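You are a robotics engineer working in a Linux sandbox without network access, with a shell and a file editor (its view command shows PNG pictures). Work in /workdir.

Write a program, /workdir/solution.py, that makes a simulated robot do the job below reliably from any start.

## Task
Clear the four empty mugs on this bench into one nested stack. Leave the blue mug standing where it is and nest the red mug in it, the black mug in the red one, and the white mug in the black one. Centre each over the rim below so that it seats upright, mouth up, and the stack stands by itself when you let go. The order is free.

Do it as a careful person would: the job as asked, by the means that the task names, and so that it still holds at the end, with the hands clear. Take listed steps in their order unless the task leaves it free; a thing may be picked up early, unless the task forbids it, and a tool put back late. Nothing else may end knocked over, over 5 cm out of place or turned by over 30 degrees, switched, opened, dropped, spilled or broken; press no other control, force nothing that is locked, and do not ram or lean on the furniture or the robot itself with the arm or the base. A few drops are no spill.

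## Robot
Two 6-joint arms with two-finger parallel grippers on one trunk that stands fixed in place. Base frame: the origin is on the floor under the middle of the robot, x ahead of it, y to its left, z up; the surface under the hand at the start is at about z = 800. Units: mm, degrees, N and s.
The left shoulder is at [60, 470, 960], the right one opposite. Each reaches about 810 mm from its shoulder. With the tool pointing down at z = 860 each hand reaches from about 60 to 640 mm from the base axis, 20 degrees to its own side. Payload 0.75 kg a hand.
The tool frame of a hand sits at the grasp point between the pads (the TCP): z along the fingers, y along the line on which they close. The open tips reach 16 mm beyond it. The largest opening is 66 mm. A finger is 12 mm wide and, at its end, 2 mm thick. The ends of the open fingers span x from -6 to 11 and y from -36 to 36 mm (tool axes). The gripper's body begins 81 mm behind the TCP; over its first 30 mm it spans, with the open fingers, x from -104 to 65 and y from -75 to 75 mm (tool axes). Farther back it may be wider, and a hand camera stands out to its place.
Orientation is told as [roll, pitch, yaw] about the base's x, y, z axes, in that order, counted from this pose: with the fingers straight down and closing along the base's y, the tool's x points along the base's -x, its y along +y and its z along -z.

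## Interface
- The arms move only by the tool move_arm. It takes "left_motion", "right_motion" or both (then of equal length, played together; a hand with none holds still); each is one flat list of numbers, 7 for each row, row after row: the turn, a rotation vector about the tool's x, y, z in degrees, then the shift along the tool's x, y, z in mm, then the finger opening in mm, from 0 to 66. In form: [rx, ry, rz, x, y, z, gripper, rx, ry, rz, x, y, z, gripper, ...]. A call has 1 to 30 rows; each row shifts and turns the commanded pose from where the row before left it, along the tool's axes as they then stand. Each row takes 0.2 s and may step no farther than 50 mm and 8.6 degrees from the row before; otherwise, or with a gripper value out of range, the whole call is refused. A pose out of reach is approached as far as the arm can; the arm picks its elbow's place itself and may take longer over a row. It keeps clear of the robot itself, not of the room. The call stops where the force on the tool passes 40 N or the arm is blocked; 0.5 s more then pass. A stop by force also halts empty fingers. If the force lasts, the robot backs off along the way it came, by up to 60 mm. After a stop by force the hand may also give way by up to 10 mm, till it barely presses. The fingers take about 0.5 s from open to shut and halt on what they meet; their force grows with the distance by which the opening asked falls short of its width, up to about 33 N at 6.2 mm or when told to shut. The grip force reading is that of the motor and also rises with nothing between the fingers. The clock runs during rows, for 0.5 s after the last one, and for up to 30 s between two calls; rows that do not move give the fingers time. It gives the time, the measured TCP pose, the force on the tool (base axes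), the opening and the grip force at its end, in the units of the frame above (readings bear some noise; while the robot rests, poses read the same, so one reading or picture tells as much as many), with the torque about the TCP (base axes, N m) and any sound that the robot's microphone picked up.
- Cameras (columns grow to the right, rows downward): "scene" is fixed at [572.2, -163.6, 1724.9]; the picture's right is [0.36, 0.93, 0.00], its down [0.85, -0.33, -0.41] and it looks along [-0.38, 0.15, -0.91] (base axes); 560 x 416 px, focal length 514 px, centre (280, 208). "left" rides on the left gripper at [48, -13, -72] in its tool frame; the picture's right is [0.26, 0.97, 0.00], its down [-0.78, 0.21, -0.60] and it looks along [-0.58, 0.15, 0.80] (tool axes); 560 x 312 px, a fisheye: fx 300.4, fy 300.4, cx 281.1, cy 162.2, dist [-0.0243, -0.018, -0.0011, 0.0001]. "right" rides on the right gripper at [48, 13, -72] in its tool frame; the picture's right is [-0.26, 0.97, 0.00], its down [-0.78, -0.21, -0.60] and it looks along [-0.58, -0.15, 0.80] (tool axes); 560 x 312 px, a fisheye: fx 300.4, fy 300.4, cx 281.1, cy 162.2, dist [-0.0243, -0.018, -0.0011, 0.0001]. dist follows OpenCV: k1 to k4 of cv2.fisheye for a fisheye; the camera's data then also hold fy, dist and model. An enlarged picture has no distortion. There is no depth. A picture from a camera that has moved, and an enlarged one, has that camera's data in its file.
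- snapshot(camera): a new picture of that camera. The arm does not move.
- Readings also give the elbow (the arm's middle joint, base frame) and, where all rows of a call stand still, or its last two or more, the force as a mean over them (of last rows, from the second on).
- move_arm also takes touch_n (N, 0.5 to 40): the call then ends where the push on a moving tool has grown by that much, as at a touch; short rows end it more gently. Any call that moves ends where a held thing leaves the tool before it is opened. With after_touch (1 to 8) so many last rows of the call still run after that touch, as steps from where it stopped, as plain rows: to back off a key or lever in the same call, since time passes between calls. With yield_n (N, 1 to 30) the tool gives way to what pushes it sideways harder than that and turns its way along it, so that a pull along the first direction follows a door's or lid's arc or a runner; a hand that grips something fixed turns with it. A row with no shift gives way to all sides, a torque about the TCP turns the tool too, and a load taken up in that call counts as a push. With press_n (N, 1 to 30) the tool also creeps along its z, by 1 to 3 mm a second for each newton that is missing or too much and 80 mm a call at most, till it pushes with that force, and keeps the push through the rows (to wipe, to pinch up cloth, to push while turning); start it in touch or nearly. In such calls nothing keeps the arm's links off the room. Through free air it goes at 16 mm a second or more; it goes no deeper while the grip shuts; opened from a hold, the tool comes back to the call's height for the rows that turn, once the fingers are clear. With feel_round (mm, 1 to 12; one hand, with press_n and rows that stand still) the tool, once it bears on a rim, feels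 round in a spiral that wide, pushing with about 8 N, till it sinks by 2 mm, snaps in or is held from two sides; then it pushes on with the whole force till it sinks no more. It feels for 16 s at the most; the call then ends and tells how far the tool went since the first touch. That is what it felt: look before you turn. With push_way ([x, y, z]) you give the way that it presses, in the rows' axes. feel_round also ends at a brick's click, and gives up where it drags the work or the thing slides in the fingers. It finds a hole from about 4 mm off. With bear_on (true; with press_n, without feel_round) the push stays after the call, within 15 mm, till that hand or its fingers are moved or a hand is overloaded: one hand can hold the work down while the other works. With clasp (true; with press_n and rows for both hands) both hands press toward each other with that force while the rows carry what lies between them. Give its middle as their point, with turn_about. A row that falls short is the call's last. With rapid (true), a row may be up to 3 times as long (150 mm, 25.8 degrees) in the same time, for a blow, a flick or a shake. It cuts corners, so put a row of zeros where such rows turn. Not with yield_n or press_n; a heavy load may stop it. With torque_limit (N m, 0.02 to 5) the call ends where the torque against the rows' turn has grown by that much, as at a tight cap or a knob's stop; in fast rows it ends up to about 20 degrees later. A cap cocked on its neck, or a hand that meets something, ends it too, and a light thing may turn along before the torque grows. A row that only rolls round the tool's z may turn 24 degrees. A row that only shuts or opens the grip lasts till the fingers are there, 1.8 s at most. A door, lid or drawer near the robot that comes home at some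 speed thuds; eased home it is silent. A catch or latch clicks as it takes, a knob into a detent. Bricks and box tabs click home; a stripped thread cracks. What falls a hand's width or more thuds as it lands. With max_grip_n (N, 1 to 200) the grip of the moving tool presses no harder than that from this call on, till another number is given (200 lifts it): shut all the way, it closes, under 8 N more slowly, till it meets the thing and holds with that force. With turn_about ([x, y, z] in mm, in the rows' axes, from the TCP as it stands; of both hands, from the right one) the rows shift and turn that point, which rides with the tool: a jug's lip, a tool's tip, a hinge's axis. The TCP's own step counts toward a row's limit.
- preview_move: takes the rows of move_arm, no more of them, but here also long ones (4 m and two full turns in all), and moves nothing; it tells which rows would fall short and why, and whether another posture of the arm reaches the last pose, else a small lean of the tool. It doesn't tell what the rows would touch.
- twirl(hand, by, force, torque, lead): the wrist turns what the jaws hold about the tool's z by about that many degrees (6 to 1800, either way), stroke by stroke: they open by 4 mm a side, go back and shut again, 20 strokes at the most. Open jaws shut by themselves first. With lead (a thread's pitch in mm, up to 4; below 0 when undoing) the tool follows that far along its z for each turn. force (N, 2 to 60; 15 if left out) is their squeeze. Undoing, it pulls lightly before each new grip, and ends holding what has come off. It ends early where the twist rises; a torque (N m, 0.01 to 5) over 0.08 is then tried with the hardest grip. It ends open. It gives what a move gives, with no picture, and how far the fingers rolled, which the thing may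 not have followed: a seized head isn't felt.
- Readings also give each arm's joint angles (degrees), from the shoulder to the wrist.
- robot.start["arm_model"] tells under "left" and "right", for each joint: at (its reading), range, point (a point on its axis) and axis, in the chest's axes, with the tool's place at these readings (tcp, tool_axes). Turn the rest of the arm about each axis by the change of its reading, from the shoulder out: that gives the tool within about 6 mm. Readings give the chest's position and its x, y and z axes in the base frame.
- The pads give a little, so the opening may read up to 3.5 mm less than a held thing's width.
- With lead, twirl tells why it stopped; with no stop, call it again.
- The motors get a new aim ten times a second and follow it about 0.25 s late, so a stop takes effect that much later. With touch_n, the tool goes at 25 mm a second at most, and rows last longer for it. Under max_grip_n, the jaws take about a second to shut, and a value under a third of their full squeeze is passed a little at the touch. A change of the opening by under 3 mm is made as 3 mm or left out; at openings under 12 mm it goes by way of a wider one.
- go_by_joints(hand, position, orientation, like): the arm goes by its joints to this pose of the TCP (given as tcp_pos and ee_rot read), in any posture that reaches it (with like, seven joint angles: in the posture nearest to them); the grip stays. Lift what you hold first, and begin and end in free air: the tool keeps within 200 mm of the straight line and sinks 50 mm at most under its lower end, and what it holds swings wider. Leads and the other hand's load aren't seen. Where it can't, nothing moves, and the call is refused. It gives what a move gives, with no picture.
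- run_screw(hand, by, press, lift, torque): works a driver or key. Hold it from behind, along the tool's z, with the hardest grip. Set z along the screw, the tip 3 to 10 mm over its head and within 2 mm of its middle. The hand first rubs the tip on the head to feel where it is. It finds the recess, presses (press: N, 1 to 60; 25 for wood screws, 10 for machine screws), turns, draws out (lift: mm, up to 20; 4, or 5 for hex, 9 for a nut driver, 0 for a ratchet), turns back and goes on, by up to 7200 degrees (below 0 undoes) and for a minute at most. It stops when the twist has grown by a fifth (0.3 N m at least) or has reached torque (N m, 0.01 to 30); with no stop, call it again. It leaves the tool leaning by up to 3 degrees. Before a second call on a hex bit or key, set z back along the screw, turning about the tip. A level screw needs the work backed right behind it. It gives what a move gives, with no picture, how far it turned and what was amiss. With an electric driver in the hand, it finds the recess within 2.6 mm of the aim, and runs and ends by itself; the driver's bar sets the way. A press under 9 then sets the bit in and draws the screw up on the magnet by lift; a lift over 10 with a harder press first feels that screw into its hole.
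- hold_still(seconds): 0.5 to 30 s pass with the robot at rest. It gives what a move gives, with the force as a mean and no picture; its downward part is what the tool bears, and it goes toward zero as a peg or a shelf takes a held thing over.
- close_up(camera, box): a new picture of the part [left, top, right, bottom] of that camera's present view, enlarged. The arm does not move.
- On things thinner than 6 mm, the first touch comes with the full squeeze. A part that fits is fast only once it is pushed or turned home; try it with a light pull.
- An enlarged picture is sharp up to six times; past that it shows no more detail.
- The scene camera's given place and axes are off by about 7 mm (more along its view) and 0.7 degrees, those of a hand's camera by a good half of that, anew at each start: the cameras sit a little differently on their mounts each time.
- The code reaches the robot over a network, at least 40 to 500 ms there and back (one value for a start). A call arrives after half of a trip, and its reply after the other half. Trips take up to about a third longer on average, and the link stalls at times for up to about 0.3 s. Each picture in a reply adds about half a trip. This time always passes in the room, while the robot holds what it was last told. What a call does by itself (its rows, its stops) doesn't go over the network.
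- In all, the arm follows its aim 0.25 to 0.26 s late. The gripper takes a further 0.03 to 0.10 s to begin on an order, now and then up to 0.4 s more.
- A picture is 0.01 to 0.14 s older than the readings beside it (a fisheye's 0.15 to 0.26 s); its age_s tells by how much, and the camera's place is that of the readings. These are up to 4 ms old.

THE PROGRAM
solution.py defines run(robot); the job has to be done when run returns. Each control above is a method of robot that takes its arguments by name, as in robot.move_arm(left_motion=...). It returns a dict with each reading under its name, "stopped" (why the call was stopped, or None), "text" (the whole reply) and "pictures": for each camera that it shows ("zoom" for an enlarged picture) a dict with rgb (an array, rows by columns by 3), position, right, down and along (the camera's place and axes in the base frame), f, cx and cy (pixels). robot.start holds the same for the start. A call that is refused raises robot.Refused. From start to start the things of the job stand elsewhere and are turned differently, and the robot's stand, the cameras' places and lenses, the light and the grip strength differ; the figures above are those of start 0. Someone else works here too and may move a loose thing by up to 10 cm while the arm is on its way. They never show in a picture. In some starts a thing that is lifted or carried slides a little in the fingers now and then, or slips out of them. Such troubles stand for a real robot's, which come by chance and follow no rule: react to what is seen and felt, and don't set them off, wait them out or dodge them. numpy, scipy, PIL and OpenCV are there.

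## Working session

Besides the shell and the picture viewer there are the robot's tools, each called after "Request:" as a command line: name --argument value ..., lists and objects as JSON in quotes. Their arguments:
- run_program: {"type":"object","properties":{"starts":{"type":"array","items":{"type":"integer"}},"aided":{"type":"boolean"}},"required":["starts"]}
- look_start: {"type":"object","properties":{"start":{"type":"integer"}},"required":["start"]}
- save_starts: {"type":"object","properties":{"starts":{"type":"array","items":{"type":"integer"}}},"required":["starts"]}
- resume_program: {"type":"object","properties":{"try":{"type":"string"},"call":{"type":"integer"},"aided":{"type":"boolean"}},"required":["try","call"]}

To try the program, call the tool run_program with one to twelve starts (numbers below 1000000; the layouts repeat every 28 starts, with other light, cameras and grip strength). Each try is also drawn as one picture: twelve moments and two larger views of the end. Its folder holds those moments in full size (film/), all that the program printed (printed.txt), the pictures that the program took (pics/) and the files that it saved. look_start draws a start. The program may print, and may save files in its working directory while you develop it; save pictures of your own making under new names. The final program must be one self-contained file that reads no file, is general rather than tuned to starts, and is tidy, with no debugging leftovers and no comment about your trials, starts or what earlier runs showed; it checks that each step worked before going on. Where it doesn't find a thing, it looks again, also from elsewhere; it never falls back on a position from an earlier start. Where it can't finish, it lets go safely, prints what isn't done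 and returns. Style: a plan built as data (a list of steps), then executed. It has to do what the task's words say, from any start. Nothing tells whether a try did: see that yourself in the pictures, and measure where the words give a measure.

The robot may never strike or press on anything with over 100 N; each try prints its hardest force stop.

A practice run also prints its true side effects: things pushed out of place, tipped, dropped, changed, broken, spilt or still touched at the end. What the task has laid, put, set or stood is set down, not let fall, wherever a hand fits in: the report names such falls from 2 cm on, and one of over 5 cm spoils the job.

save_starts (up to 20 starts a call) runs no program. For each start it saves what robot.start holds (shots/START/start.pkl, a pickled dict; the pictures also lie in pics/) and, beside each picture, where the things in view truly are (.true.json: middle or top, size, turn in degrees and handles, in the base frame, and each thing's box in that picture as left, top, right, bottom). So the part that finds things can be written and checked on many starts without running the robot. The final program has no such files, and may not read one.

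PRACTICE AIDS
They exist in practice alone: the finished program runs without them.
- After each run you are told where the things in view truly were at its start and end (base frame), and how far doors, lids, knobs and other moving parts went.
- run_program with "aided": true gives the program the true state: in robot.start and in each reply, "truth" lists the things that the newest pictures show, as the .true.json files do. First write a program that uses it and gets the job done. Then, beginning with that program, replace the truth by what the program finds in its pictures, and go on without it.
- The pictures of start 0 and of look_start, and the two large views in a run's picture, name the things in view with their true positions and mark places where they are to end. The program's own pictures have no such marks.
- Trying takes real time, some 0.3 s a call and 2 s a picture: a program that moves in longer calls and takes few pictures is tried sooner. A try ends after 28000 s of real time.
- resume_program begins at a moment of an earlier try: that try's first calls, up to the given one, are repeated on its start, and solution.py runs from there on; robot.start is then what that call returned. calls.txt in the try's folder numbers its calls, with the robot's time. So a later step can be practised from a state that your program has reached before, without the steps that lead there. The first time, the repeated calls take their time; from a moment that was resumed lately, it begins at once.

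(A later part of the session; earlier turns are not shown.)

```bash
cd /workdir; cat parts/20_arm.py parts/30_plan.py
```

```text
# ---------------------------------------------------------------- arms

OPEN = 66.0
TOOL_DOWN = np.diag([-1.0, 1.0, -1.0])
# Waist, shoulder, elbow, forearm roll, wrist pitch, wrist roll.  Plans keep within these limits,
# which leave room for corrections before an end stop, the stretched elbow or the straight wrist.
JOINT_LOW = np.array([-120.0, -75.0, 40.0, -120.0, 16.0, -160.0])
JOINT_HIGH = np.array([120.0, 60.0, 155.0, 120.0, 114.0, 160.0])
STRETCHED = 60.0                                # below this elbow angle, friction may read as 40 N
LEAST_FOLD = 47.0                               # below this one, it often does
# A moving joint trails its command by its sag plus, against the motion, its friction.
JOINT_SAG = np.array([0.0, -0.4, 0.0, 0.0, -0.1, 0.0])
JOINT_FRICTION = np.array([0.17, 0.95, 0.5, 0.3, 0.35, 0.3])
JOINT_NEAR = np.array([0.03, 0.04, 0.05, 0.15, 0.12, 0.2])
# The gripper as balls in the tool's frame; a finger's y counts from the face of its pad.
FINGER_BALLS = [(1, 2, 9, 7), (2, 6, -12, 11), (3, 14, -38, 18), (0, 22, -66, 24)]
HAND_BALLS = [(0, -50, -105, 30), (0, 0, -105, 30), (0, 50, -105, 30), (-75, 0, -102, 34),
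              (0, 0, -145, 38), (0, 0, -195, 40)]
# The corners of a finger's outline, as the hand's own camera sees it.
FINGER_OUTLINE = np.array([[14.5, 15.9, -18], [7.8, 0.5, 16], [-1.8, 0.1, 16], [-18.4, 4.1, -35]])


@dataclass
class Pose:
    """Place and axes of a tool; both may hold a whole batch."""
    place: np.ndarray
    axes: np.ndarray

    def shifted(self, by):
        return Pose(self.place + by, self.axes)

    def turned(self, turn, pivot):
        return Pose(pivot + turn @ (self.place - pivot), turn @ self.axes)

    def carry(self, points):
        """Points given in the tool's frame, in the base frame."""
        return self.place[..., None, :] + points @ np.swapaxes(self.axes, -1, -2)

    def __getitem__(self, index):
        return Pose(self.place[index], self.axes[index])


def between(a, b, step, turn):
    """Even steps from pose a up to pose b, none longer than `step` or `turn`."""
    swing = Rotation.from_matrix(a.axes.T @ b.axes).as_rotvec()
    count = math.ceil(max(np.linalg.norm(b.place - a.place) / step,
                          np.degrees(np.linalg.norm(swing)) / turn, 1.0))
    return [Pose(a.place + share * (b.place - a.place),
                 a.axes @ Rotation.from_rotvec(share * swing).as_matrix())
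            for share in np.linspace(0, 1, count + 1)[1:]]


def mount_error(view, tool, opening):
    """How far a hand's camera lies off its given place in the tool's frame, going by its fingers."""
    shade = cv2.GaussianBlur(np.sqrt(view.rgb.max(axis=2)), (0, 0), 1.6)
    slope = np.stack(np.gradient(shade)[::-1], axis=-1)
    slope /= np.linalg.norm(slope, axis=-1, keepdims=True) + 0.25
    edges = [np.linspace(a, b, count) + [0, opening / 2, 0]
             for (a, b), count in zip(itertools.pairwise(FINGER_OUTLINE), (14, 7, 16))]
    points, normals = [], []
    for edge, sign in itertools.product(edges, (1, -1)):
        along = np.gradient(view.project(tool.carry(edge * [1, sign, 1])), axis=0)
        points += list(edge[1:-1] * [1, sign, 1])
        normals += list(sign * unit(along)[1:-1, ::-1] * [-1, 1])
    best = np.zeros(3)
    for steps in (np.arange(-14.0, 15.0), np.arange(-0.9, 1.0, 0.3)):
        errors = best + np.array(list(itertools.product(steps, repeat=3)))
        pixels = view.project(tool.carry(np.array(points) - errors[:, None]))
        fit = np.sum(view.sample(slope, pixels) * normals, axis=-1).mean(axis=1)
        best = errors[np.argmax(fit)]
    return best if fit.max() > 0.55 else None


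class Arm:
    """Kinematics of one arm, and moves that make up for the friction in its joints."""

    def __init__(self, robot, side):
        self.robot, self.side = robot, side
        start = robot.start
        model = start["arm_model"][side]
        shoulder, elbow, wrist = (np.array(model["point"][i]) for i in (1, 3, 5))
        self.shoulder = shoulder + start["chest position"]
        self.upper, self.fore, self.hand = (
            np.linalg.norm(b - a) for a, b in itertools.pairwise(
                (shoulder, elbow, wrist, np.array(model["tcp"]))))
        self.bend = angle_between(UP, elbow - shoulder) * np.sign(
            np.cross(UP, elbow - shoulder) @ model["axis"][1]) - model["at"][1]
        self.range = np.delete(model["range"], 2, axis=0).T + [[1.0], [-1.0]]
        self.read(start)
        self.command = self.pose
        self.opening = OPEN
        self.routes = 0                         # planned so far: each search takes a new seed
        self.load = ()                          # balls round what it holds, in the tool's frame
        self.sag, self.friction, self.way = JOINT_SAG, JOINT_FRICTION, np.zeros(6)
        camera = View(start["pictures"][side])
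        self.camera = Pose(self.pose.axes.T @ (camera.eye - self.pose.place),
                           self.pose.axes.T @ camera.axes.T)
        self.mount = mount_error(camera, self.pose, self.width)

    @property
    def load_axis(self):
        return unit(self.load[0, :3] - self.load[1, :3])

    def read(self, reply):
        turn = Rotation.from_euler("xyz", reply[f"{self.side}_ee_rot"], degrees=True)
        self.pose = Pose(np.array(reply[f"{self.side}_tcp_pos"], float),
                         turn.as_matrix() @ TOOL_DOWN)
        self.joints = self.solve(self.pose)
        self.width = reply[f"{self.side}_width"]

    def links(self, joints):
        """Elbow, wrist and tool pose for joint angles."""
        waist, lift, fold, roll, pitch, twist = np.moveaxis(joints, -1, 0)
        base = spin(2, waist)
        fore = base @ spin(1, lift + fold)
        axes = fore @ spin(2, roll) @ spin(1, pitch) @ spin(2, twist)
        elbow = self.shoulder + self.upper * (base @ spin(1, lift + self.bend))[..., 2]
        wrist = elbow + self.fore * fore[..., 2]
        return elbow, wrist, Pose(wrist + self.hand * axes[..., 2], axes)

    def tool(self, joints):
        return self.links(joints)[2]

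    def balls(self, joints, opening, load=()):
        """Balls (x, y, z, radius) that cover the fingers, the hand, a load and the forearm."""
        elbow, wrist, tool = self.links(joints)
        fingers = [(x, sign * (opening / 2 + y), z, r)
                   for x, y, z, r in FINGER_BALLS for sign in (1, -1)]
        hand = np.array([*fingers, *HAND_BALLS, (*self.camera.place, 20.0), *load])
        forearm = np.stack([wrist + t * (elbow - wrist) for t in (0.2, 0.45, 0.7, 1.0)], axis=-2)
        centres = np.concatenate([tool.carry(hand[:, :3]), forearm], axis=-2)
        radii = np.concatenate([hand[:, 3], [38.0, 38.0, 38.0, 50.0]])
        return np.concatenate([centres, np.broadcast_to(radii[:, None], centres[..., :1].shape)],
                              axis=-1)

    def solve(self, pose):
        """Joint angles for a tool pose; out of reach, those of the arm nearly stretched."""
        x, y, z = np.moveaxis(pose.place - self.hand * pose.axes[..., 2] - self.shoulder, -1, 0)
        cosine = (x * x + y * y + z * z - self.upper ** 2 - self.fore ** 2) / (
            2 * self.upper * self.fore)
        knee = np.arccos(np.clip(cosine, -1, 0.975))
        waist = np.degrees(np.arctan2(y, x))
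        lift = np.degrees(np.arctan2(np.hypot(x, y), z) - np.arctan2(
            self.fore * np.sin(knee), self.upper + self.fore * np.cos(knee))) - self.bend
        fold = np.degrees(knee) + self.bend
        m = np.swapaxes(spin(2, waist) @ spin(1, lift + fold), -1, -2) @ pose.axes
        wrist = np.degrees([np.arctan2(m[..., 1, 2], m[..., 0, 2]),
                            np.arccos(np.clip(m[..., 2, 2], -1, 1)),
                            np.arctan2(m[..., 2, 1], -m[..., 2, 0])])
        return np.stack([waist, lift, fold, *wrist], axis=-1)

    def follow(self, poses):
        """Send the command through the poses, one row each unless a step is too long for that.

        Returns False if a stretched arm was stopped by what may be its own friction.
        """
        stops = [self.command]
        for pose in poses:
            stops += between(stops[-1], pose, 45.0, 8.0)
        rows = [[*Rotation.from_matrix(a.axes.T @ b.axes).as_rotvec(degrees=True),
                 *(a.axes.T @ (b.place - a.place)), self.opening]
                for a, b in itertools.pairwise(stops)]
        for first in range(0, len(rows), 30):
            motion = [float(v) for row in rows[first:first + 30] for v in row]
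            reply = self.robot.move_arm(**{f"{self.side}_motion": motion})
            self.read(reply)
            if reply["stopped"]:
                self.command = self.pose
                if "force" in reply["stopped"] and self.joints[2] < STRETCHED:
                    return False
                raise Setback(f"the {self.side} arm was stopped ({reply['stopped']})")
            if "out of reach" in reply["text"]:
                self.command = self.pose
                self.robot.go_by_joints(hand=self.side, position=reply[f"{self.side}_tcp_pos"],
                                        orientation=reply[f"{self.side}_ee_rot"],
                                        like=reply[f"{self.side}_joint angles"])
                raise Setback(f"the {self.side} arm fell short")
            self.command = stops[min(first + 30, len(rows))]
        return True

    def trace(self, path):
        """Take the joints along a path, leading each by its sag and friction, and learn those."""
        before = anchor = self.joints
        lead = self.solve(self.command) - before
        way, commands = np.zeros(6), []
        for joints in path:
            due = np.abs(joints - anchor) > JOINT_NEAR
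            way = np.where(due, np.sign(joints - anchor), way)
            anchor = np.where(due, joints, anchor)
            lead = np.where(way != 0, self.sag + way * self.friction, lead)
            commands.append(np.clip(np.where(way != 0, joints, anchor) + lead, *self.range))
        if not self.follow([self.tool(q) for q in commands + commands[-1:]]):
            return
        stuck = (np.abs(self.joints - before) < JOINT_NEAR / 2) & (
            way * (path[-1] - self.joints) > JOINT_NEAR)
        trail = commands[-1] - self.joints + 0.1 * way * stuck
        if np.abs(self.joints - before).max() < 20:
            turned = way * self.way < 0
            self.friction = np.clip(self.friction + turned * way * (trail - lead) / 2,
                                    0.4 * JOINT_FRICTION, 1.8 * JOINT_FRICTION)
        self.sag = np.where(way != 0, np.clip(trail - way * self.friction, -2.0, 2.0), self.sag)
        self.way = np.where(way != 0, way, self.way)

    def travel(self, waypoints, pace=30.0):
        """Move smoothly through joint waypoints, at most `pace` mm a row."""
        if not len(self.load):
            self.sag = JOINT_SAG
        corners = np.array([self.joints, *waypoints])
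        path = np.concatenate([corners[:1]] + [np.linspace(a, b, 41)[1:]
                                               for a, b in itertools.pairwise(corners)])
        tools = self.tool(path)
        turns = Rotation.from_matrix(tools.axes)
        effort = np.max([np.linalg.norm(np.diff(tools.place, axis=0), axis=1) / pace,
                         np.degrees((turns[:-1].inv() * turns[1:]).magnitude()) / (0.2 * pace),
                         np.abs(np.diff(path, axis=0)).max(axis=1) / (0.3 * pace)], axis=0)
        done = np.concatenate([[0.0], np.cumsum(effort + 1e-9)])
        count = math.ceil(done[-1]) + 3
        speed = np.minimum(np.minimum(np.arange(1, count + 1), np.arange(count, 0, -1)), 4)
        marks = np.cumsum(speed) / speed.sum() * done[-1]
        self.trace(np.stack([np.interp(marks, done, column) for column in path.T], axis=1))

    def glide(self, target, pace=8.0):
        """Move the tool along a straight line."""
        self.trace([self.solve(pose) for pose in between(self.pose, target, pace, 2.0)])

    def settle(self, target, near, blocked=np.inf):
        """Glide to a pose until the readings agree with it; returns the distance left.

        If a glide ends farther off than `blocked`, the hand does not push on.
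        """
        for _ in range(4):
            self.glide(target)
            turn = Rotation.from_matrix(self.pose.axes.T @ target.axes).magnitude()
            left = np.linalg.norm(target.place - self.pose.place)
            if left > blocked or (left < near and math.degrees(turn) < 0.7 * near):
                break
        return left

    def grip(self, opening):
        self.opening = opening
        still = [0.0] * 6 + [opening]
        reply = self.robot.move_arm(**{f"{self.side}_motion": still * 4})
        self.read(reply)
        if reply["stopped"]:
            self.command = self.pose
            raise Setback(f"the {self.side} hand was stopped ({reply['stopped']})")

    def lean_into_reach(self, pose, pivot):
        """Lean a pose back about a point as far as the arm needs; also returns that angle."""
        for angle in range(30):
            leaned = pose.turned(pose.axes @ spin(1, -angle) @ pose.axes.T, pivot)
            if self.solve(leaned)[2] > LEAST_FOLD:
                break
        return leaned, angle

    def look(self):
        picture = self.robot.snapshot(camera=self.side)["pictures"][self.side]
        if self.mount is None:
            self.mount = mount_error(View(picture), self.pose, self.width)
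        return View(picture, 0.0 if self.mount is None else self.pose.axes @ self.mount)

    def aimed(self, target, azimuth, dip, distance, roll):
        """Tool pose that puts the target in the middle of this hand's picture."""
        camera = spin(2, azimuth) @ spin(1, 90.0 + dip) @ spin(2, 90.0 + roll)
        axes = camera @ self.camera.axes.T
        place = target - np.asarray(distance)[..., None] * camera[..., 2] - axes @ self.camera.place
        return Pose(place, axes)


def close_up(robot, camera, view, points, margin):
    """An enlarged picture of the points, with a margin in mm round them; None if out of view."""
    points = np.atleast_2d(points)
    pixels, border = view.project(points), margin * view.scale(points.mean(axis=0))
    if not view.shows(pixels).all():
        return None
    low = np.maximum(pixels.min(axis=0) - border, 0)
    high = np.minimum(pixels.max(axis=0) + border, view.pale.shape[::-1])
    reply = robot.close_up(camera=camera, box=[float(v) for v in (*low, *high)])
    return View(reply["pictures"]["zoom"], view.off)


# ---------------------------------------------------------------- planning

# By the hand's lean: how far the TCP lies ahead of the mug's axis, aside of it and below the rim.
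# A leaning finger spans a chord of the mouth, which has to be short and centred.
PINCHES = {-45: (-3.5, 35.2, 6.5), -30: (-3.5, 36.0, 12.0), 15: (5.0, 37.3, 12.0),
           25: (5.0, 36.8, 12.0), 35: (6.5, 36.0, 10.5), 45: (7.5, 35.2, 8.0), 55: (6.0, 35.2, 2.0)}
GRIP_OPENING = 42.0
< truncated lines 289-375 >
... Mug(Rim(self.goal.centre, UP), mug.handle + self.goal_heading - self.pick_heading)


def gap_between(balls, others):
    """The least gap from each set of balls to another set."""
    apart = np.linalg.norm(balls[..., :, None, :3] - others[:, :3], axis=-1)
    return (apart - balls[..., 3:] - others[:, 3]).min(axis=(-1, -2))


def over_bench(balls):
    """The least gap from each set of balls down to the bench or to the robot's deck."""
    x, z = balls[..., 0] - balls[..., 3], balls[..., 2] - balls[..., 3]
    return np.minimum(z - BENCH, np.maximum(x - DECK[0], z - DECK[1])).min(axis=-1)


def body_gap(balls, mug):
    """The least gap from each set of balls to a mug's body."""
    local = (balls[..., :3] - mug.middle) @ turn_onto(UP, mug.rim.axis)
    out = np.linalg.norm(local[..., :2], axis=-1) - MUG_RADIUS
    over = np.abs(local[..., 2]) - MUG_HEIGHT / 2
    outside = np.hypot(np.maximum(out, 0), np.maximum(over, 0))
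    return (outside + np.minimum(np.maximum(out, over), 0) - balls[..., 3]).min(axis=-1)


def room(balls, mugs):
    """The least gap from each set of balls to the mugs and their handles."""
    gap = np.full(balls.shape[:-2], np.inf)
    for mug in mugs:
        gap = np.min([gap, body_gap(balls, mug), gap_between(balls, mug.handle_balls())], axis=0)
    return gap


def trespass(balls):
    """How deep each set of balls reaches in among the equipment at the back of the bench."""
    depth = np.minimum(balls[..., 0] - CLUTTER[0], CLUTTER[1] - balls[..., 2]) + balls[..., 3]
    return np.maximum(depth.max(axis=-1), 0)


def strain(joints):
    """Cost of a posture: it grows toward the joints' limits and is infinite beyond them."""
    spare = np.minimum(joints - JOINT_LOW, JOINT_HIGH - joints)
    cost = 3 * np.exp(-np.maximum(spare, 0) / [10, 8, 12, 20, 8, 15]).sum(axis=-1)
    return np.where(spare.min(axis=-1) > 0, cost, np.inf)


def crowding(gap, least):
    """Cost of a gap: it grows as the gap shrinks and is infinite below the least."""
    return np.where(gap > least, 3 * np.exp(-np.maximum(gap - least, 0) / 15), np.inf)


def reach_costs(arm, poses, mugs, opening=GRIP_OPENING):
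    """For each heading, the cost of the worst of these tool poses."""
    joints = np.array([arm.solve(pose) for pose in poses])
    balls = arm.balls(joints, opening)
    gap = np.minimum(room(balls, mugs), over_bench(balls) + 10)
    return (strain(joints) + crowding(gap, 18.0) + trespass(balls) / 20).max(axis=0)


def pick_costs(grasp, mug, others):
    pose = grasp.pose(mug.rim, HEADINGS)
    poses = [pose, pose.shifted(LIFT * UP), pose.shifted(POISE * mug.rim.axis),
             grasp.look_pose(mug.rim, HEADINGS)]
    off_handle = np.abs(wrap(HEADINGS + 90 * grasp.side - mug.handle))
    return reach_costs(grasp.arm, poses, others) + crowding(off_handle, 50.0) / 2


def place_costs(grasp, goal, others, handle):
    """For each heading, the cost of standing a mug at a goal; `handle` counts from the heading."""
    pose = grasp.pose(goal, HEADINGS)
    poses = [pose, pose.shifted(LIFT * UP), grasp.slid(0.4).pose(goal, HEADINGS)]
    handles = np.array([Mug(goal, heading + handle).handle_balls() for heading in HEADINGS])
    beside = [mug for mug in others if mug.middle[2] > goal.foot[2]]
    return (reach_costs(grasp.arm, poses, others) + crowding(room(handles, beside), 20.0)
            + max(BRINK - goal.centre[0], 0) / 40)


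def hidden_share(eyes, points, balls, size):
    """For each eye, the share of the points hidden by the balls, scaled by `size`."""
    rays = points - eyes[:, None]
    length = np.linalg.norm(rays, axis=-1, keepdims=True)
    to_ball = balls[..., :3] - eyes[:, None]
    along = np.clip((rays / length) @ np.swapaxes(to_ball, -1, -2), 0, length)
    miss = np.sum(to_ball ** 2, axis=-1)[:, None] - 2 * along * (
        (rays / length) @ np.swapaxes(to_ball, -1, -2)) + along ** 2
    return np.any(miss < (size * balls[..., None, :, 3]) ** 2, axis=-1).mean(axis=1)


def plan_watch(watcher, grasp, load, heading, goal, mugs):
    """Cost and joints of the best posture from which to watch a rim come down to its goal."""
    centre = goal.centre
    azimuth, dip, distance, roll = (v.ravel() for v in np.meshgrid(
        np.arange(-165.0, 180.0, 15.0), (38.0, 45.0, 52.0), (240.0, 280.0, 320.0),
        np.arange(-150.0, 151.0, 30.0)))
    joints = watcher.solve(watcher.aimed(centre, azimuth, dip, distance, roll))
    cost = strain(joints) / 2 + np.abs(dip - 45) / 15 + (distance - 240) / 80 + np.abs(roll) / 200
    joints, cost = joints[np.isfinite(cost)], cost[np.isfinite(cost)]
    if not len(cost):
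        return np.inf, None
    balls = watcher.balls(joints, OPEN)
    eyes = watcher.tool(joints).carry(watcher.camera.place[None])[:, 0]
    seat = grasp.pose(goal, heading)
    seated, raised, waiting = (
        grasp.arm.balls(grasp.arm.solve(pose), GRIP_OPENING, held) for pose, held in (
            (seat, ()), (seat.shifted(LIFT * UP), ()), (grasp.wait_pose(goal, heading), load)))
    cost += crowding(gap_between(balls, np.vstack([seated, raised, waiting])), 45.0)
    cost += crowding(room(balls, mugs), 40.0) + trespass(balls) / 20
    rim = centre + GLAZE_RADIUS * spokes(UP, 36)
    rims = np.vstack([rim - PITCH * UP, rim, rim + HOVER * UP])
    cost += 20 * hidden_share(eyes, rim, seated, 0.85)
    cost += 20 * hidden_share(eyes, rim - PITCH * UP, waiting, 1.2)
    cost += 25 * hidden_share(eyes, rims, balls[:, :2 * len(FINGER_BALLS)], 1.3)
    return cost.min(), joints[np.argmin(cost)]


def plan_lookout(arm, target, mugs):
    """Joints that point a hand's camera at a target from well above the mugs, or None."""
    azimuth, dip, distance, roll = (v.ravel() for v in np.meshgrid(
        np.arange(-90.0, 91.0, 15.0), (45.0, 55.0, 65.0), (280.0, 380.0),
        np.arange(-150.0, 181.0, 30.0)))
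    joints = arm.solve(arm.aimed(target, azimuth, dip, distance, roll))
    balls = arm.balls(joints, OPEN)
    cost = (strain(joints) + crowding(room(balls, mugs), 50.0) + crowding(over_bench(balls), 190.0)
            - distance / 25)
    return joints[np.argmin(cost)] if np.isfinite(cost.min()) else None


def plan_transfer(arms, mug, others, goal, failed, watched):
    """The best way to take a mug to a goal, or None; grasps that have failed count as worse."""
    options = []
    leans = RIGHTING_LEANS if mug.tilt > FALLEN else LEANS
    for (arm, other), lean, side in itertools.product((arms, arms[::-1]), leans, (1, -1)):
        grasp = Grasp(arm, lean, side)
        pick = pick_costs(grasp, mug, others)
        pick_heading = HEADINGS[np.argmin(pick)]
        place = place_costs(grasp, goal, others, mug.handle - pick_heading)
        cost = pick.min() + abs(lean) / 15 + 2 * failed.count(grasp)
        options += [(cost + place[k], grasp, other, pick_heading, HEADINGS[k])
                    for k in np.argsort(place)[:5]]
    best = None
    for cost, grasp, other, pick_heading, goal_heading in sorted(options, key=lambda o: o[0]):
        limit = best.cost if best else np.inf
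        if cost >= limit:
            break
        extra, posture = 0.0, None
        if watched:
            load = grasp.load(mug.handle - pick_heading)
            extra, posture = plan_watch(other, grasp, load, goal_heading, goal, others)
        if cost + extra < limit:
            best = Transfer(cost + extra, grasp, pick_heading, goal, goal_heading, posture)
    return best


def righting_cost(arms, mug, others):
    """Cost of the easiest grasp of a fallen mug."""
    return min(pick_costs(Grasp(*choice), mug, others).min()
               for choice in itertools.product(arms, RIGHTING_LEANS, (1, -1)))


def pushes(arms, mug, others, front):
    """The ways for shut fingers to push a fallen mug: cost, outcome, arm and poses of each.

    Pushed sideways near one end, it swings about the other; pushed on an end, it slides.
    It has to stay behind x = `front`.
    """
    tight = min(room(mug.balls(), others) - 4, 12.0)
    headings, leans, twists = (v.ravel() for v in np.meshgrid(
        HEADINGS[::2], (5.0, 20.0, 35.0, 50.0), np.arange(0.0, 360.0, 60.0)))
    axes = spin(2, headings) @ spin(1, -leans) @ TOOL_DOWN @ spin(2, twists)
    for end, sense in itertools.product((1, -1), (1, -1, 0)):
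        out = end * level(azimuth_of(mug.rim.axis))
        way = sense * np.cross(UP, out) if sense else -out
        pivot = np.array([*mug.middle[:2], PUSH_HEIGHT]) - 30 * out
        lever = 57 * out - (MUG_RADIUS + 8) * way if sense else 86 * out
        places = [pivot + lever - 25 * way + rise * UP for rise in (OVER_FALLEN, 0.0)]
        over, beside = (Pose(place, axes) for place in places)
        costs = np.array([reach_costs(arm, [over, beside], others, 0.0) + crowding(
            body_gap(arm.balls(arm.solve(beside), 0.0), mug), 10.0 if sense else 20.0)
            for arm in arms])
        for stroke in np.arange(0.0, 91.0, 15.0):
            slide = stroke * way * (sense == 0)
            pushed = mug.pushed(pivot, sense * stroke, slide)
            places.append(pivot + spin(2, sense * stroke) @ lever + slide)
            ends = [Pose(places[-1] + rise * UP, axes) for rise in (0.0, OVER_FALLEN)]
            costs = np.maximum(costs, [reach_costs(arm, ends, others, 0.0) for arm in arms])
            if (costs.min() == np.inf or room(pushed.balls(), others) < tight
                    or trespass(pushed.balls()) > max(trespass(mug.balls()) + 10, 30)
                    or pushed.middle[0] < min(front, mug.middle[0] - 5)):
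                break
            if stroke >= 30:
                k, j = np.unravel_index(np.argmin(costs + leans / 20), costs.shape)
                yield (costs[k, j] + stroke / 45, pushed, arms[k],
                       [Pose(place, axes[j]) for place in places])


def plan_push(arms, mug, others, front):
    """Arm and poses of the first of the fewest pushes that make a fallen mug graspable, or None."""
    states, tried = [(0.0, mug, None)], [mug]
    for _ in range(6):
        reached = [(cost + more, pushed, first or push) for cost, state, first in states
                   for more, pushed, *push in pushes(arms, state, others, front)]
        states, options = [], []
        for cost, pushed, first in sorted(reached, key=lambda state: state[0]):
            if len(states) < 20 and all(pushed.distance(other) > 28 for other in tried):
                tried.append(pushed)
                states.append((cost, pushed, first))
                grasps = [righting_cost(arms, pushed.pushed(pushed.middle, by), others)
                          for by in (-10, 10)]
                if min(grasps) < np.inf:
                    options.append((cost + np.minimum(grasps, 25).mean(), first))
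        if options:
            return min(options, key=lambda option: option[0])[1]
    return None


def free_spots(arms, spots, mugs):
    """Rims of a mug on free places between known spots, those that both arms reach best first."""
    places = np.concatenate([np.linspace(a, b, 9)[:, :2] for a in spots for b in spots])
    places = np.unique(np.round(places / 20) * 20, axis=0)
    free = np.min([np.linalg.norm(places - mug.middle[:2], axis=1) for mug in mugs], axis=0)
    far = np.max([np.linalg.norm(places - arm.shoulder[:2], axis=1) for arm in arms], axis=0)
    order = np.argsort(far - np.minimum(free, 160))
    chosen = spaced(places[order][free[order] > 125], 35.0)[:16]
    return [Rim(np.array([*place, LEVELS[0]]), UP) for place in chosen]


def rate_routes(arm, corners, mugs, other_arm):
    """Costs of routes through joint waypoints; infinite for one that may touch something."""
    path = np.concatenate([np.linspace(corners[:, k], corners[:, k + 1], 8, axis=1)
                           for k in range(corners.shape[1] - 1)], axis=1)
    balls = arm.balls(path, arm.opening, arm.load)
    other_balls = other_arm.balls(other_arm.joints, other_arm.opening, other_arm.load)
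    gap = np.min([room(balls, mugs), over_bench(balls) + 30,
                  gap_between(balls, other_balls) - 15], axis=0)
    tools = arm.tool(path)
    # Near its ends a route may be as tight as they are.
    from_ends = np.linalg.norm(tools.place[:, :, None] - tools.place[:, None, [0, -1]], axis=-1)
    end_gaps = gap[:, None, [0, -1]]
    wanted = np.minimum((end_gaps + 0.25 * from_ends).min(axis=-1), 55.0)
    least = np.minimum((end_gaps + 0.05 * from_ends).min(axis=-1) - 8, 22.0)
    outside = np.maximum(JOINT_LOW - corners, corners - JOINT_HIGH)[:, 1:-1].max(axis=(1, 2))
    cost = (np.abs(np.diff(path, axis=1)).max(axis=2).sum(axis=1) + 20 * np.maximum(outside, 0)
            + 8 * np.maximum(wanted - gap, 0).max(axis=1) + 4 * trespass(balls).max(axis=1))
    if len(arm.load):                           # keep it upright, low and off the bench's edge
        steps = np.linalg.norm(np.diff(tools.place, axis=1), axis=-1)
        tilt = np.degrees(np.arccos(np.clip((tools.axes @ arm.load_axis)[..., 2], -1, 1)))
        x, _, z = np.moveaxis(tools.carry(arm.load[:1, :3])[:, :, 0], -1, 0)
        nearer = np.maximum(np.minimum(x[:, :1], x[:, -1:]) - x, 0)
        cost += np.sum(steps * (tilt / 40 + (z - LEVELS[0]) / 150 + nearer / 40)[:, 1:], axis=1)
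    return cost + 1e4 * np.maximum(least - gap, 0).max(axis=1), np.all(gap >= least, axis=1)


def plan_route(arm, goal, mugs, other_arm):
    """Joint waypoints to a posture, clear of the mugs and the other arm: a random search."""
    rng = np.random.default_rng(arm.routes)
    arm.routes += 1
    count, vias = 160, 3
    start, end = arm.pose.place, arm.tool(goal).place
    share = np.sort(rng.uniform(0, 1, (count, vias, 1)), axis=1)
    place = start + share * (end - start)
    if len(arm.load):
        place[:count // 2, :2, 2], place[:count // 2, 2, 2] = min(start[2], end[2]), end[2]
    place += rng.uniform([-130, -130, 0], [90, 130, 230], (count, 1, 3)) * rng.uniform(
        0, 1, (count, 1, 3)) ** [1, 1, 2]
    share[0, :, 0] = np.linspace(0, 1, vias + 2)[1:-1]
    place[0] = arm.tool(arm.joints + share[0] * (goal - arm.joints)).place
    for scatter in (50.0, 30.0, 15.0, 0.0):
        axes = arm.tool(arm.joints + share * (goal - arm.joints)).axes
        if len(arm.load):
            axes = turn_onto(axes @ arm.load_axis, UP) @ axes
        ends = [np.broadcast_to(joints, (count, 1, 6)) for joints in (arm.joints, goal)]
        corners = np.concatenate([ends[0], arm.solve(Pose(place, axes)), ends[1]], axis=1)
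        cost, clear = rate_routes(arm, corners, mugs, other_arm)
        best = np.argmin(cost)
        if clear[best] and cost[best] < np.abs(goal - arm.joints).max() + 25:
            break
        vary = rng.normal(0, scatter, (count, vias, 4)) * (rng.uniform(0, 1, (count, vias, 4)) < 0.5)
        vary[0] = 0
        place, share = place[best] + vary[..., :3], np.clip(share[best] + vary[..., 3:] / 300, 0, 1)
    if not clear[best]:
        raise Setback(f"there is no clear way for the {arm.side} arm")
    return list(corners[best, 1:])
```

```bash
cd /workdir; sed -n 1,100p parts/30_plan.py; cat parts/35_bench.py
```

```text
# ---------------------------------------------------------------- planning

# By the hand's lean: how far the TCP lies ahead of the mug's axis, aside of it and below the rim.
# A leaning finger spans a chord of the mouth, which has to be short and centred.
PINCHES = {-45: (-3.5, 35.2, 6.5), -30: (-3.5, 36.0, 12.0), 15: (5.0, 37.3, 12.0),
           25: (5.0, 36.8, 12.0), 35: (6.5, 36.0, 10.5), 45: (7.5, 35.2, 8.0), 55: (6.0, 35.2, 2.0)}
GRIP_OPENING = 42.0
LEANS = (15.0, 25.0, 35.0, 45.0)                # the hand leans back to reach far and high
RIGHTING_LEANS = (-45.0, -30.0, 25.0, 35.0, 45.0, 55.0)         # for a fallen mug
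SETTLED_LEAN = 20.0                             # a mug that slides turns till no more lean is left
HEADINGS = np.arange(-180.0, 180.0, 10.0)
LIFT = 60.0                                     # takes the fingers off a rim
POISE = 38.0                                    # leaves their tips just short of it
CARRY = 32.0                                    # a mug travels this low over the bench
PUSH_HEIGHT = BENCH + 48.0                      # the fingertips pass over a fallen mug's handle
OVER_FALLEN = 80.0                              # from there, this takes them clear of the mug
CLUTTER = (560.0, 970.0)                        # equipment may stand beyond this x, up to this z
DECK = (170.0, 865.0)                           # the robot's own deck takes the room up to this x, z
BRINK = 360.0                                   # short of this x, a mug might roll off the bench
HOVER = 45.0                                    # gap over the stack before the camera steers
ASIDE = 100.0                                   # a mug waits there while the stack is measured


@dataclass
class Grasp:
    """A pinch on the rim: by which arm, leaning how far, on which side of the mug."""
    arm: Arm
    lean: float
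    side: int

    def slid(self, share):
        """The grasp when the mug has turned in the fingers by a share of what it may."""
        settled = np.clip(self.lean, -SETTLED_LEAN, SETTLED_LEAN)
        return replace(self, lean=self.lean + share * (settled - self.lean))

    def pose(self, rim, heading):
        axes = spin(2, heading) @ spin(1, -self.lean) @ TOOL_DOWN
        ahead, aside, depth = (np.interp(self.lean, list(PINCHES), column)
                               for column in zip(*PINCHES.values()))
        offset = ahead * level(heading) + self.side * aside * axes[..., 1] - depth * UP
        tipped = turn_onto(UP, rim.axis)
        return Pose(rim.centre + offset @ tipped.T, tipped @ axes)

    def look_pose(self, rim, heading):
        """A pose short of the rim from which the hand's camera sees all of it."""
        back = LIFT * UP - np.interp(self.lean, (-55, 15, 55), (-62, 26, 56)) * level(heading)
        return self.pose(rim, heading).shifted(back @ turn_onto(UP, rim.axis).T)

    @property
    def aside(self):
        return np.array([0.0, math.copysign(ASIDE, self.arm.shoulder[1]), 0.0])

    def wait_pose(self, rim, heading):
        return self.pose(rim, heading).shifted(HOVER * UP + self.aside)

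    def held(self, tool):
        """The rim, if it sits in the fingers as meant."""
        meant = self.pose(Rim(np.zeros(3), UP), 0.0)
        turn = tool.axes @ meant.axes.T
        return Rim(tool.place - turn @ meant.place, turn @ UP)

    def as_seen(self, view, tool, white):
        """The grasp with the lean that the hand's own camera shows, if it shows the rim."""
        best, least = self, 0.3
        for lean, slide in itertools.product(np.arange(-45.0, 56.0, 10.0), (0.0, 8.0)):
            guess = replace(self, lean=lean).held(tool)
            guess.centre -= slide * guess.axis
            rim = fit_rim(view, guess, white, reach=6.0)
            x, y, z = rim.axis @ tool.axes
            if rim.seen > least and abs(y) < 0.2 and np.linalg.norm(rim.centre - guess.centre) < 22:
                best, least = replace(self, lean=math.degrees(math.atan2(-x, -z))), rim.seen
        return best

    def load(self, handle):
        """Balls round the held mug in the tool's frame, as gripped and as it may slide."""
        mug = Mug(Rim(np.zeros(3), UP), handle)
        balls = mug.balls()
        tools = (grasp.pose(mug.rim, 0.0) for grasp in (self, self.slid(1.0)))
        return np.vstack([np.hstack([(balls[:, :3] - tool.place) @ tool.axes, balls[:, 3:]])
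                          for tool in tools])


@dataclass
class Transfer:
    """How a mug gets from its place to a goal, and the posture of the arm that watches."""
    cost: float
    grasp: Grasp
    pick_heading: float
    goal: Rim
    goal_heading: float
    watch_posture: np.ndarray | None

    def moved(self, mug):
        return Mug(Rim(self.goal.centre, UP), mug.handle + self.goal_heading - self.pick_heading)


def gap_between(balls, others):
    """The least gap from each set of balls to another set."""
    apart = np.linalg.norm(balls[..., :, None, :3] - others[:, :3], axis=-1)
    return (apart - balls[..., 3:] - others[:, 3]).min(axis=(-1, -2))
# ---------------------------------------------------------------- the bench

LOOKOUTS = ((330.0, 0.0), (470.0, 0.0), (450.0, 250.0), (300.0, 330.0))     # x, y to the arm's side
MOST_SLANT = 8.0                                # between a hand's true and its read orientation
MOST_SCENE_ERROR = 40.0                         # a mug that stands farther off has been moved
MOST_TILT = 6.0                                 # of a mug that counts as seated upright


def listed(colours):
    return ", ".join(f"the {colour} mug" for colour in colours)


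class Bench:
    """What is known of the mugs, and the ways to look for them and to move among them."""

    def __init__(self, robot):
        self.robot = robot
        self.arms = [Arm(robot, side) for side in ("left", "right")]
        self.mugs = {}                          # by colour, without the one that is held
        self.glimpsed = []                      # mugs seen in a survey that is not yet complete
        self.spots = []                         # places on the bench where a mug has stood
        self.errors = [np.zeros(3)]             # of the scene camera, as the hands have found them
        self.all_standing = None                # the last scene picture in which none had fallen

    def other(self, arm):
        return self.arms[arm is self.arms[0]]

    def obstacles(self):
        return [*self.mugs.values(), *self.glimpsed]

    def go(self, arm, joints, pace=45.0):
        """Take an arm to a posture along a clear route."""
        for _ in range(3):
            arm.travel(plan_route(arm, joints, self.obstacles(), self.other(arm)), pace)
            if np.linalg.norm(arm.tool(joints).place - arm.pose.place) < 30:
                return
        raise Setback(f"the {arm.side} arm does not get to its place")

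    def park(self, *arms):
        for arm in arms:
            place = np.array([250.0, 1.1 * arm.shoulder[1], 1120.0])
            if np.linalg.norm(arm.pose.place - place) > 40:
                arm.opening = OPEN
                self.go(arm, arm.solve(Pose(place, spin(1, -20.0) @ TOOL_DOWN)))

    @property
    def scene_error(self):
        return np.median(self.errors, axis=0)

    def align(self, miss, goal):
        """Learn from how far a mug stood off its known place, and correct all known places."""
        before = self.scene_error
        if np.linalg.norm(before + miss) < MOST_SCENE_ERROR:
            self.errors.append(before + miss)
        for rim in (goal, *(mug.rim for mug in self.mugs.values())):
            rim.centre = rim.centre + self.scene_error - before

    def nested(self):
        """How many mugs, from the blue one up, stand in the stack as they should."""
        for storey, colour in enumerate(ORDER):
            mug = self.mugs.get(colour)
            if mug is None or mug.storey != storey or mug.tilt > MOST_TILT:
                return storey
        return len(ORDER)

    def standing_in(self, camera, view):
        """The standing mugs whose rims a picture shows, by colour."""
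        sighted = []
        for rim in level_rims(view, (LEVELS[:, None] + [-20, 5, 30]).ravel()):
            zoom = close_up(self.robot, camera, view, rim.centre - 20 * UP, 95.0)
            if zoom is None:
                continue
            colour = colour_of(zoom, rim)
            rim = fit_rim(zoom, rim, colour == "white")
            DBG("ring", self, camera, colour, rim)
            slant = np.eye(3) if camera == "scene" else turn_onto(rim.axis, UP)
            ray = slant @ (rim.centre - zoom.eye)
            height = LEVELS[np.argmin(np.abs(LEVELS - zoom.eye[2] - ray[2]))]
            if (rim.seen > 0.7 and angle_between(rim.axis, UP) < FALLEN
                    and abs(zoom.eye[2] + ray[2] - height) < 42):
                centre = zoom.eye + ray * (height - zoom.eye[2]) / ray[2]
                sighted.append((colour, Mug(Rim(centre, UP, rim.seen), handle_azimuth(zoom, rim))))
        # Of two rings on one line of sight, the poorer is a mug's floor or a covered rim.
        sighted = spaced(sorted(sighted, key=lambda pair: -pair[1].rim.seen), 0.05,
                         key=lambda pair: unit(pair[1].rim.centre - view.eye))
        return dict(reversed(sighted))

    def fallen_in(self, view, standing, least):
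        """The fallen mugs in a scene picture, by colour; one may have been taken for standing."""
        matches = []
        for place in changed_places(view, self.all_standing or view):
            zoom = close_up(self.robot, "scene", view, place, 140.0)
            mug = match_rest(zoom, place, 60.0, np.arange(0.0, 360.0, 6.0))
            mug = match_rest(zoom, mug.middle, 10.0, azimuth_of(mug.rim.axis) + np.arange(-5, 6))
            DBG("rest", self, mug.middle, mug.tilt, azimuth_of(mug.rim.axis), mug.rim.seen)
            matches.append((mug, zoom))
        found = {}
        for mug, zoom in matches:
            if mug.rim.seen < least or mug.tilt < FALLEN or any(
                    other.rim.seen > mug.rim.seen and np.linalg.norm(other.middle - mug.middle) < 60
                    for other, _ in matches):
                continue
            same = [colour for colour, other in standing.items() if np.linalg.norm(
                view.project(other.middle) - view.project(mug.middle)) < 50 * view.scale(mug.middle)]
            if any(standing[colour].storey or colour == ORDER[0] or mug.rim.seen < 0.66
                   for colour in same):
                continue
            colours = same or [colour for colour in ORDER if colour not in standing]
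            if len(colours) > 1:
                colours = [colour for colour in colours if colour == body_colour(zoom, mug)]
            for colour in colours:
                if colour not in found or mug.rim.seen > found[colour].rim.seen:
                    found[colour] = mug
        return found

    def with_stack(self, found):
        """The mugs found on the bench, and the stack if its top is where the known one allows."""
        mugs = {colour: mug for colour, mug in found.items() if not mug.storey}
        for colour, top in found.items():
            under = ORDER[:top.storey]
            known = [self.mugs.get(name) for name in under]
            if not under or any(name in found and found[name].tilt < FALLEN for name in under) or [
                    mug and mug.storey for mug in known] != list(range(top.storey)):
                continue
            shift = (top.rim.centre - known[-1].rim.centre) * [1, 1, 0]
            if np.linalg.norm(shift) > 130:
                continue
            shift *= np.linalg.norm(shift) > MUG_RADIUS     # the whole stack has been moved
            for name, mug in zip(under, known):
                mugs[name] = Mug(Rim(mug.rim.centre + shift, mug.rim.axis), mug.handle)
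            if colour in self.mugs and self.mugs[colour].storey == top.storey:
                top.rim.axis = self.mugs[colour].rim.axis
            mugs[colour] = top
        return mugs

    def hand_views(self):
        """Pictures from the hands' cameras: of the highest rim known, then of all the bench."""
        top = sorted((mug.rim.centre for mug in self.mugs.values()), key=lambda rim: rim[2])[-1:]
        for arm in self.arms:
            side = math.copysign(1.0, arm.shoulder[1])
            for target in top + [np.array([x, side * y, LEVELS[0]]) for x, y in LOOKOUTS]:
                posture = plan_lookout(arm, target, self.obstacles())
                if posture is not None:
                    self.go(arm, posture)
                    yield arm.side, arm.look()
            self.park(arm)

    def survey(self):
        """Find all mugs with the scene camera, else with the hands' cameras as well."""
        self.park(*self.arms)
        scene = View(self.robot.snapshot(camera="scene")["pictures"]["scene"], self.scene_error)
        found = self.standing_in("scene", scene)
        found |= self.fallen_in(scene, self.with_stack(found), 0.55)
        views = self.hand_views()
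        while len(mugs := self.with_stack(found)) < len(ORDER):
            self.glimpsed += found.values()
            if (view := next(views, None)) is None:
                mugs = self.fallen_in(scene, mugs, 0.35) | mugs     # it may show only in part
                break
            found = {colour: mug for colour, mug in found.items() if colour in mugs}
            for colour, mug in self.standing_in(*view).items():
                known = found.setdefault(colour, mug)
                if known.distance(mug) > 120 and known.rim.seen < mug.rim.seen:
                    found[colour] = mug
        if len(mugs) < len(ORDER):
            raise Setback(f"not found: {listed(c for c in ORDER if c not in mugs)}")
        DBG("survey", self, mugs)
        self.mugs, self.glimpsed = mugs, []
        self.park(*self.arms)
        self.spots += [mug.rim.centre for mug in mugs.values() if mug.tilt < FALLEN]
        if all(mug.tilt < FALLEN for mug in mugs.values()):
            self.all_standing = scene
```

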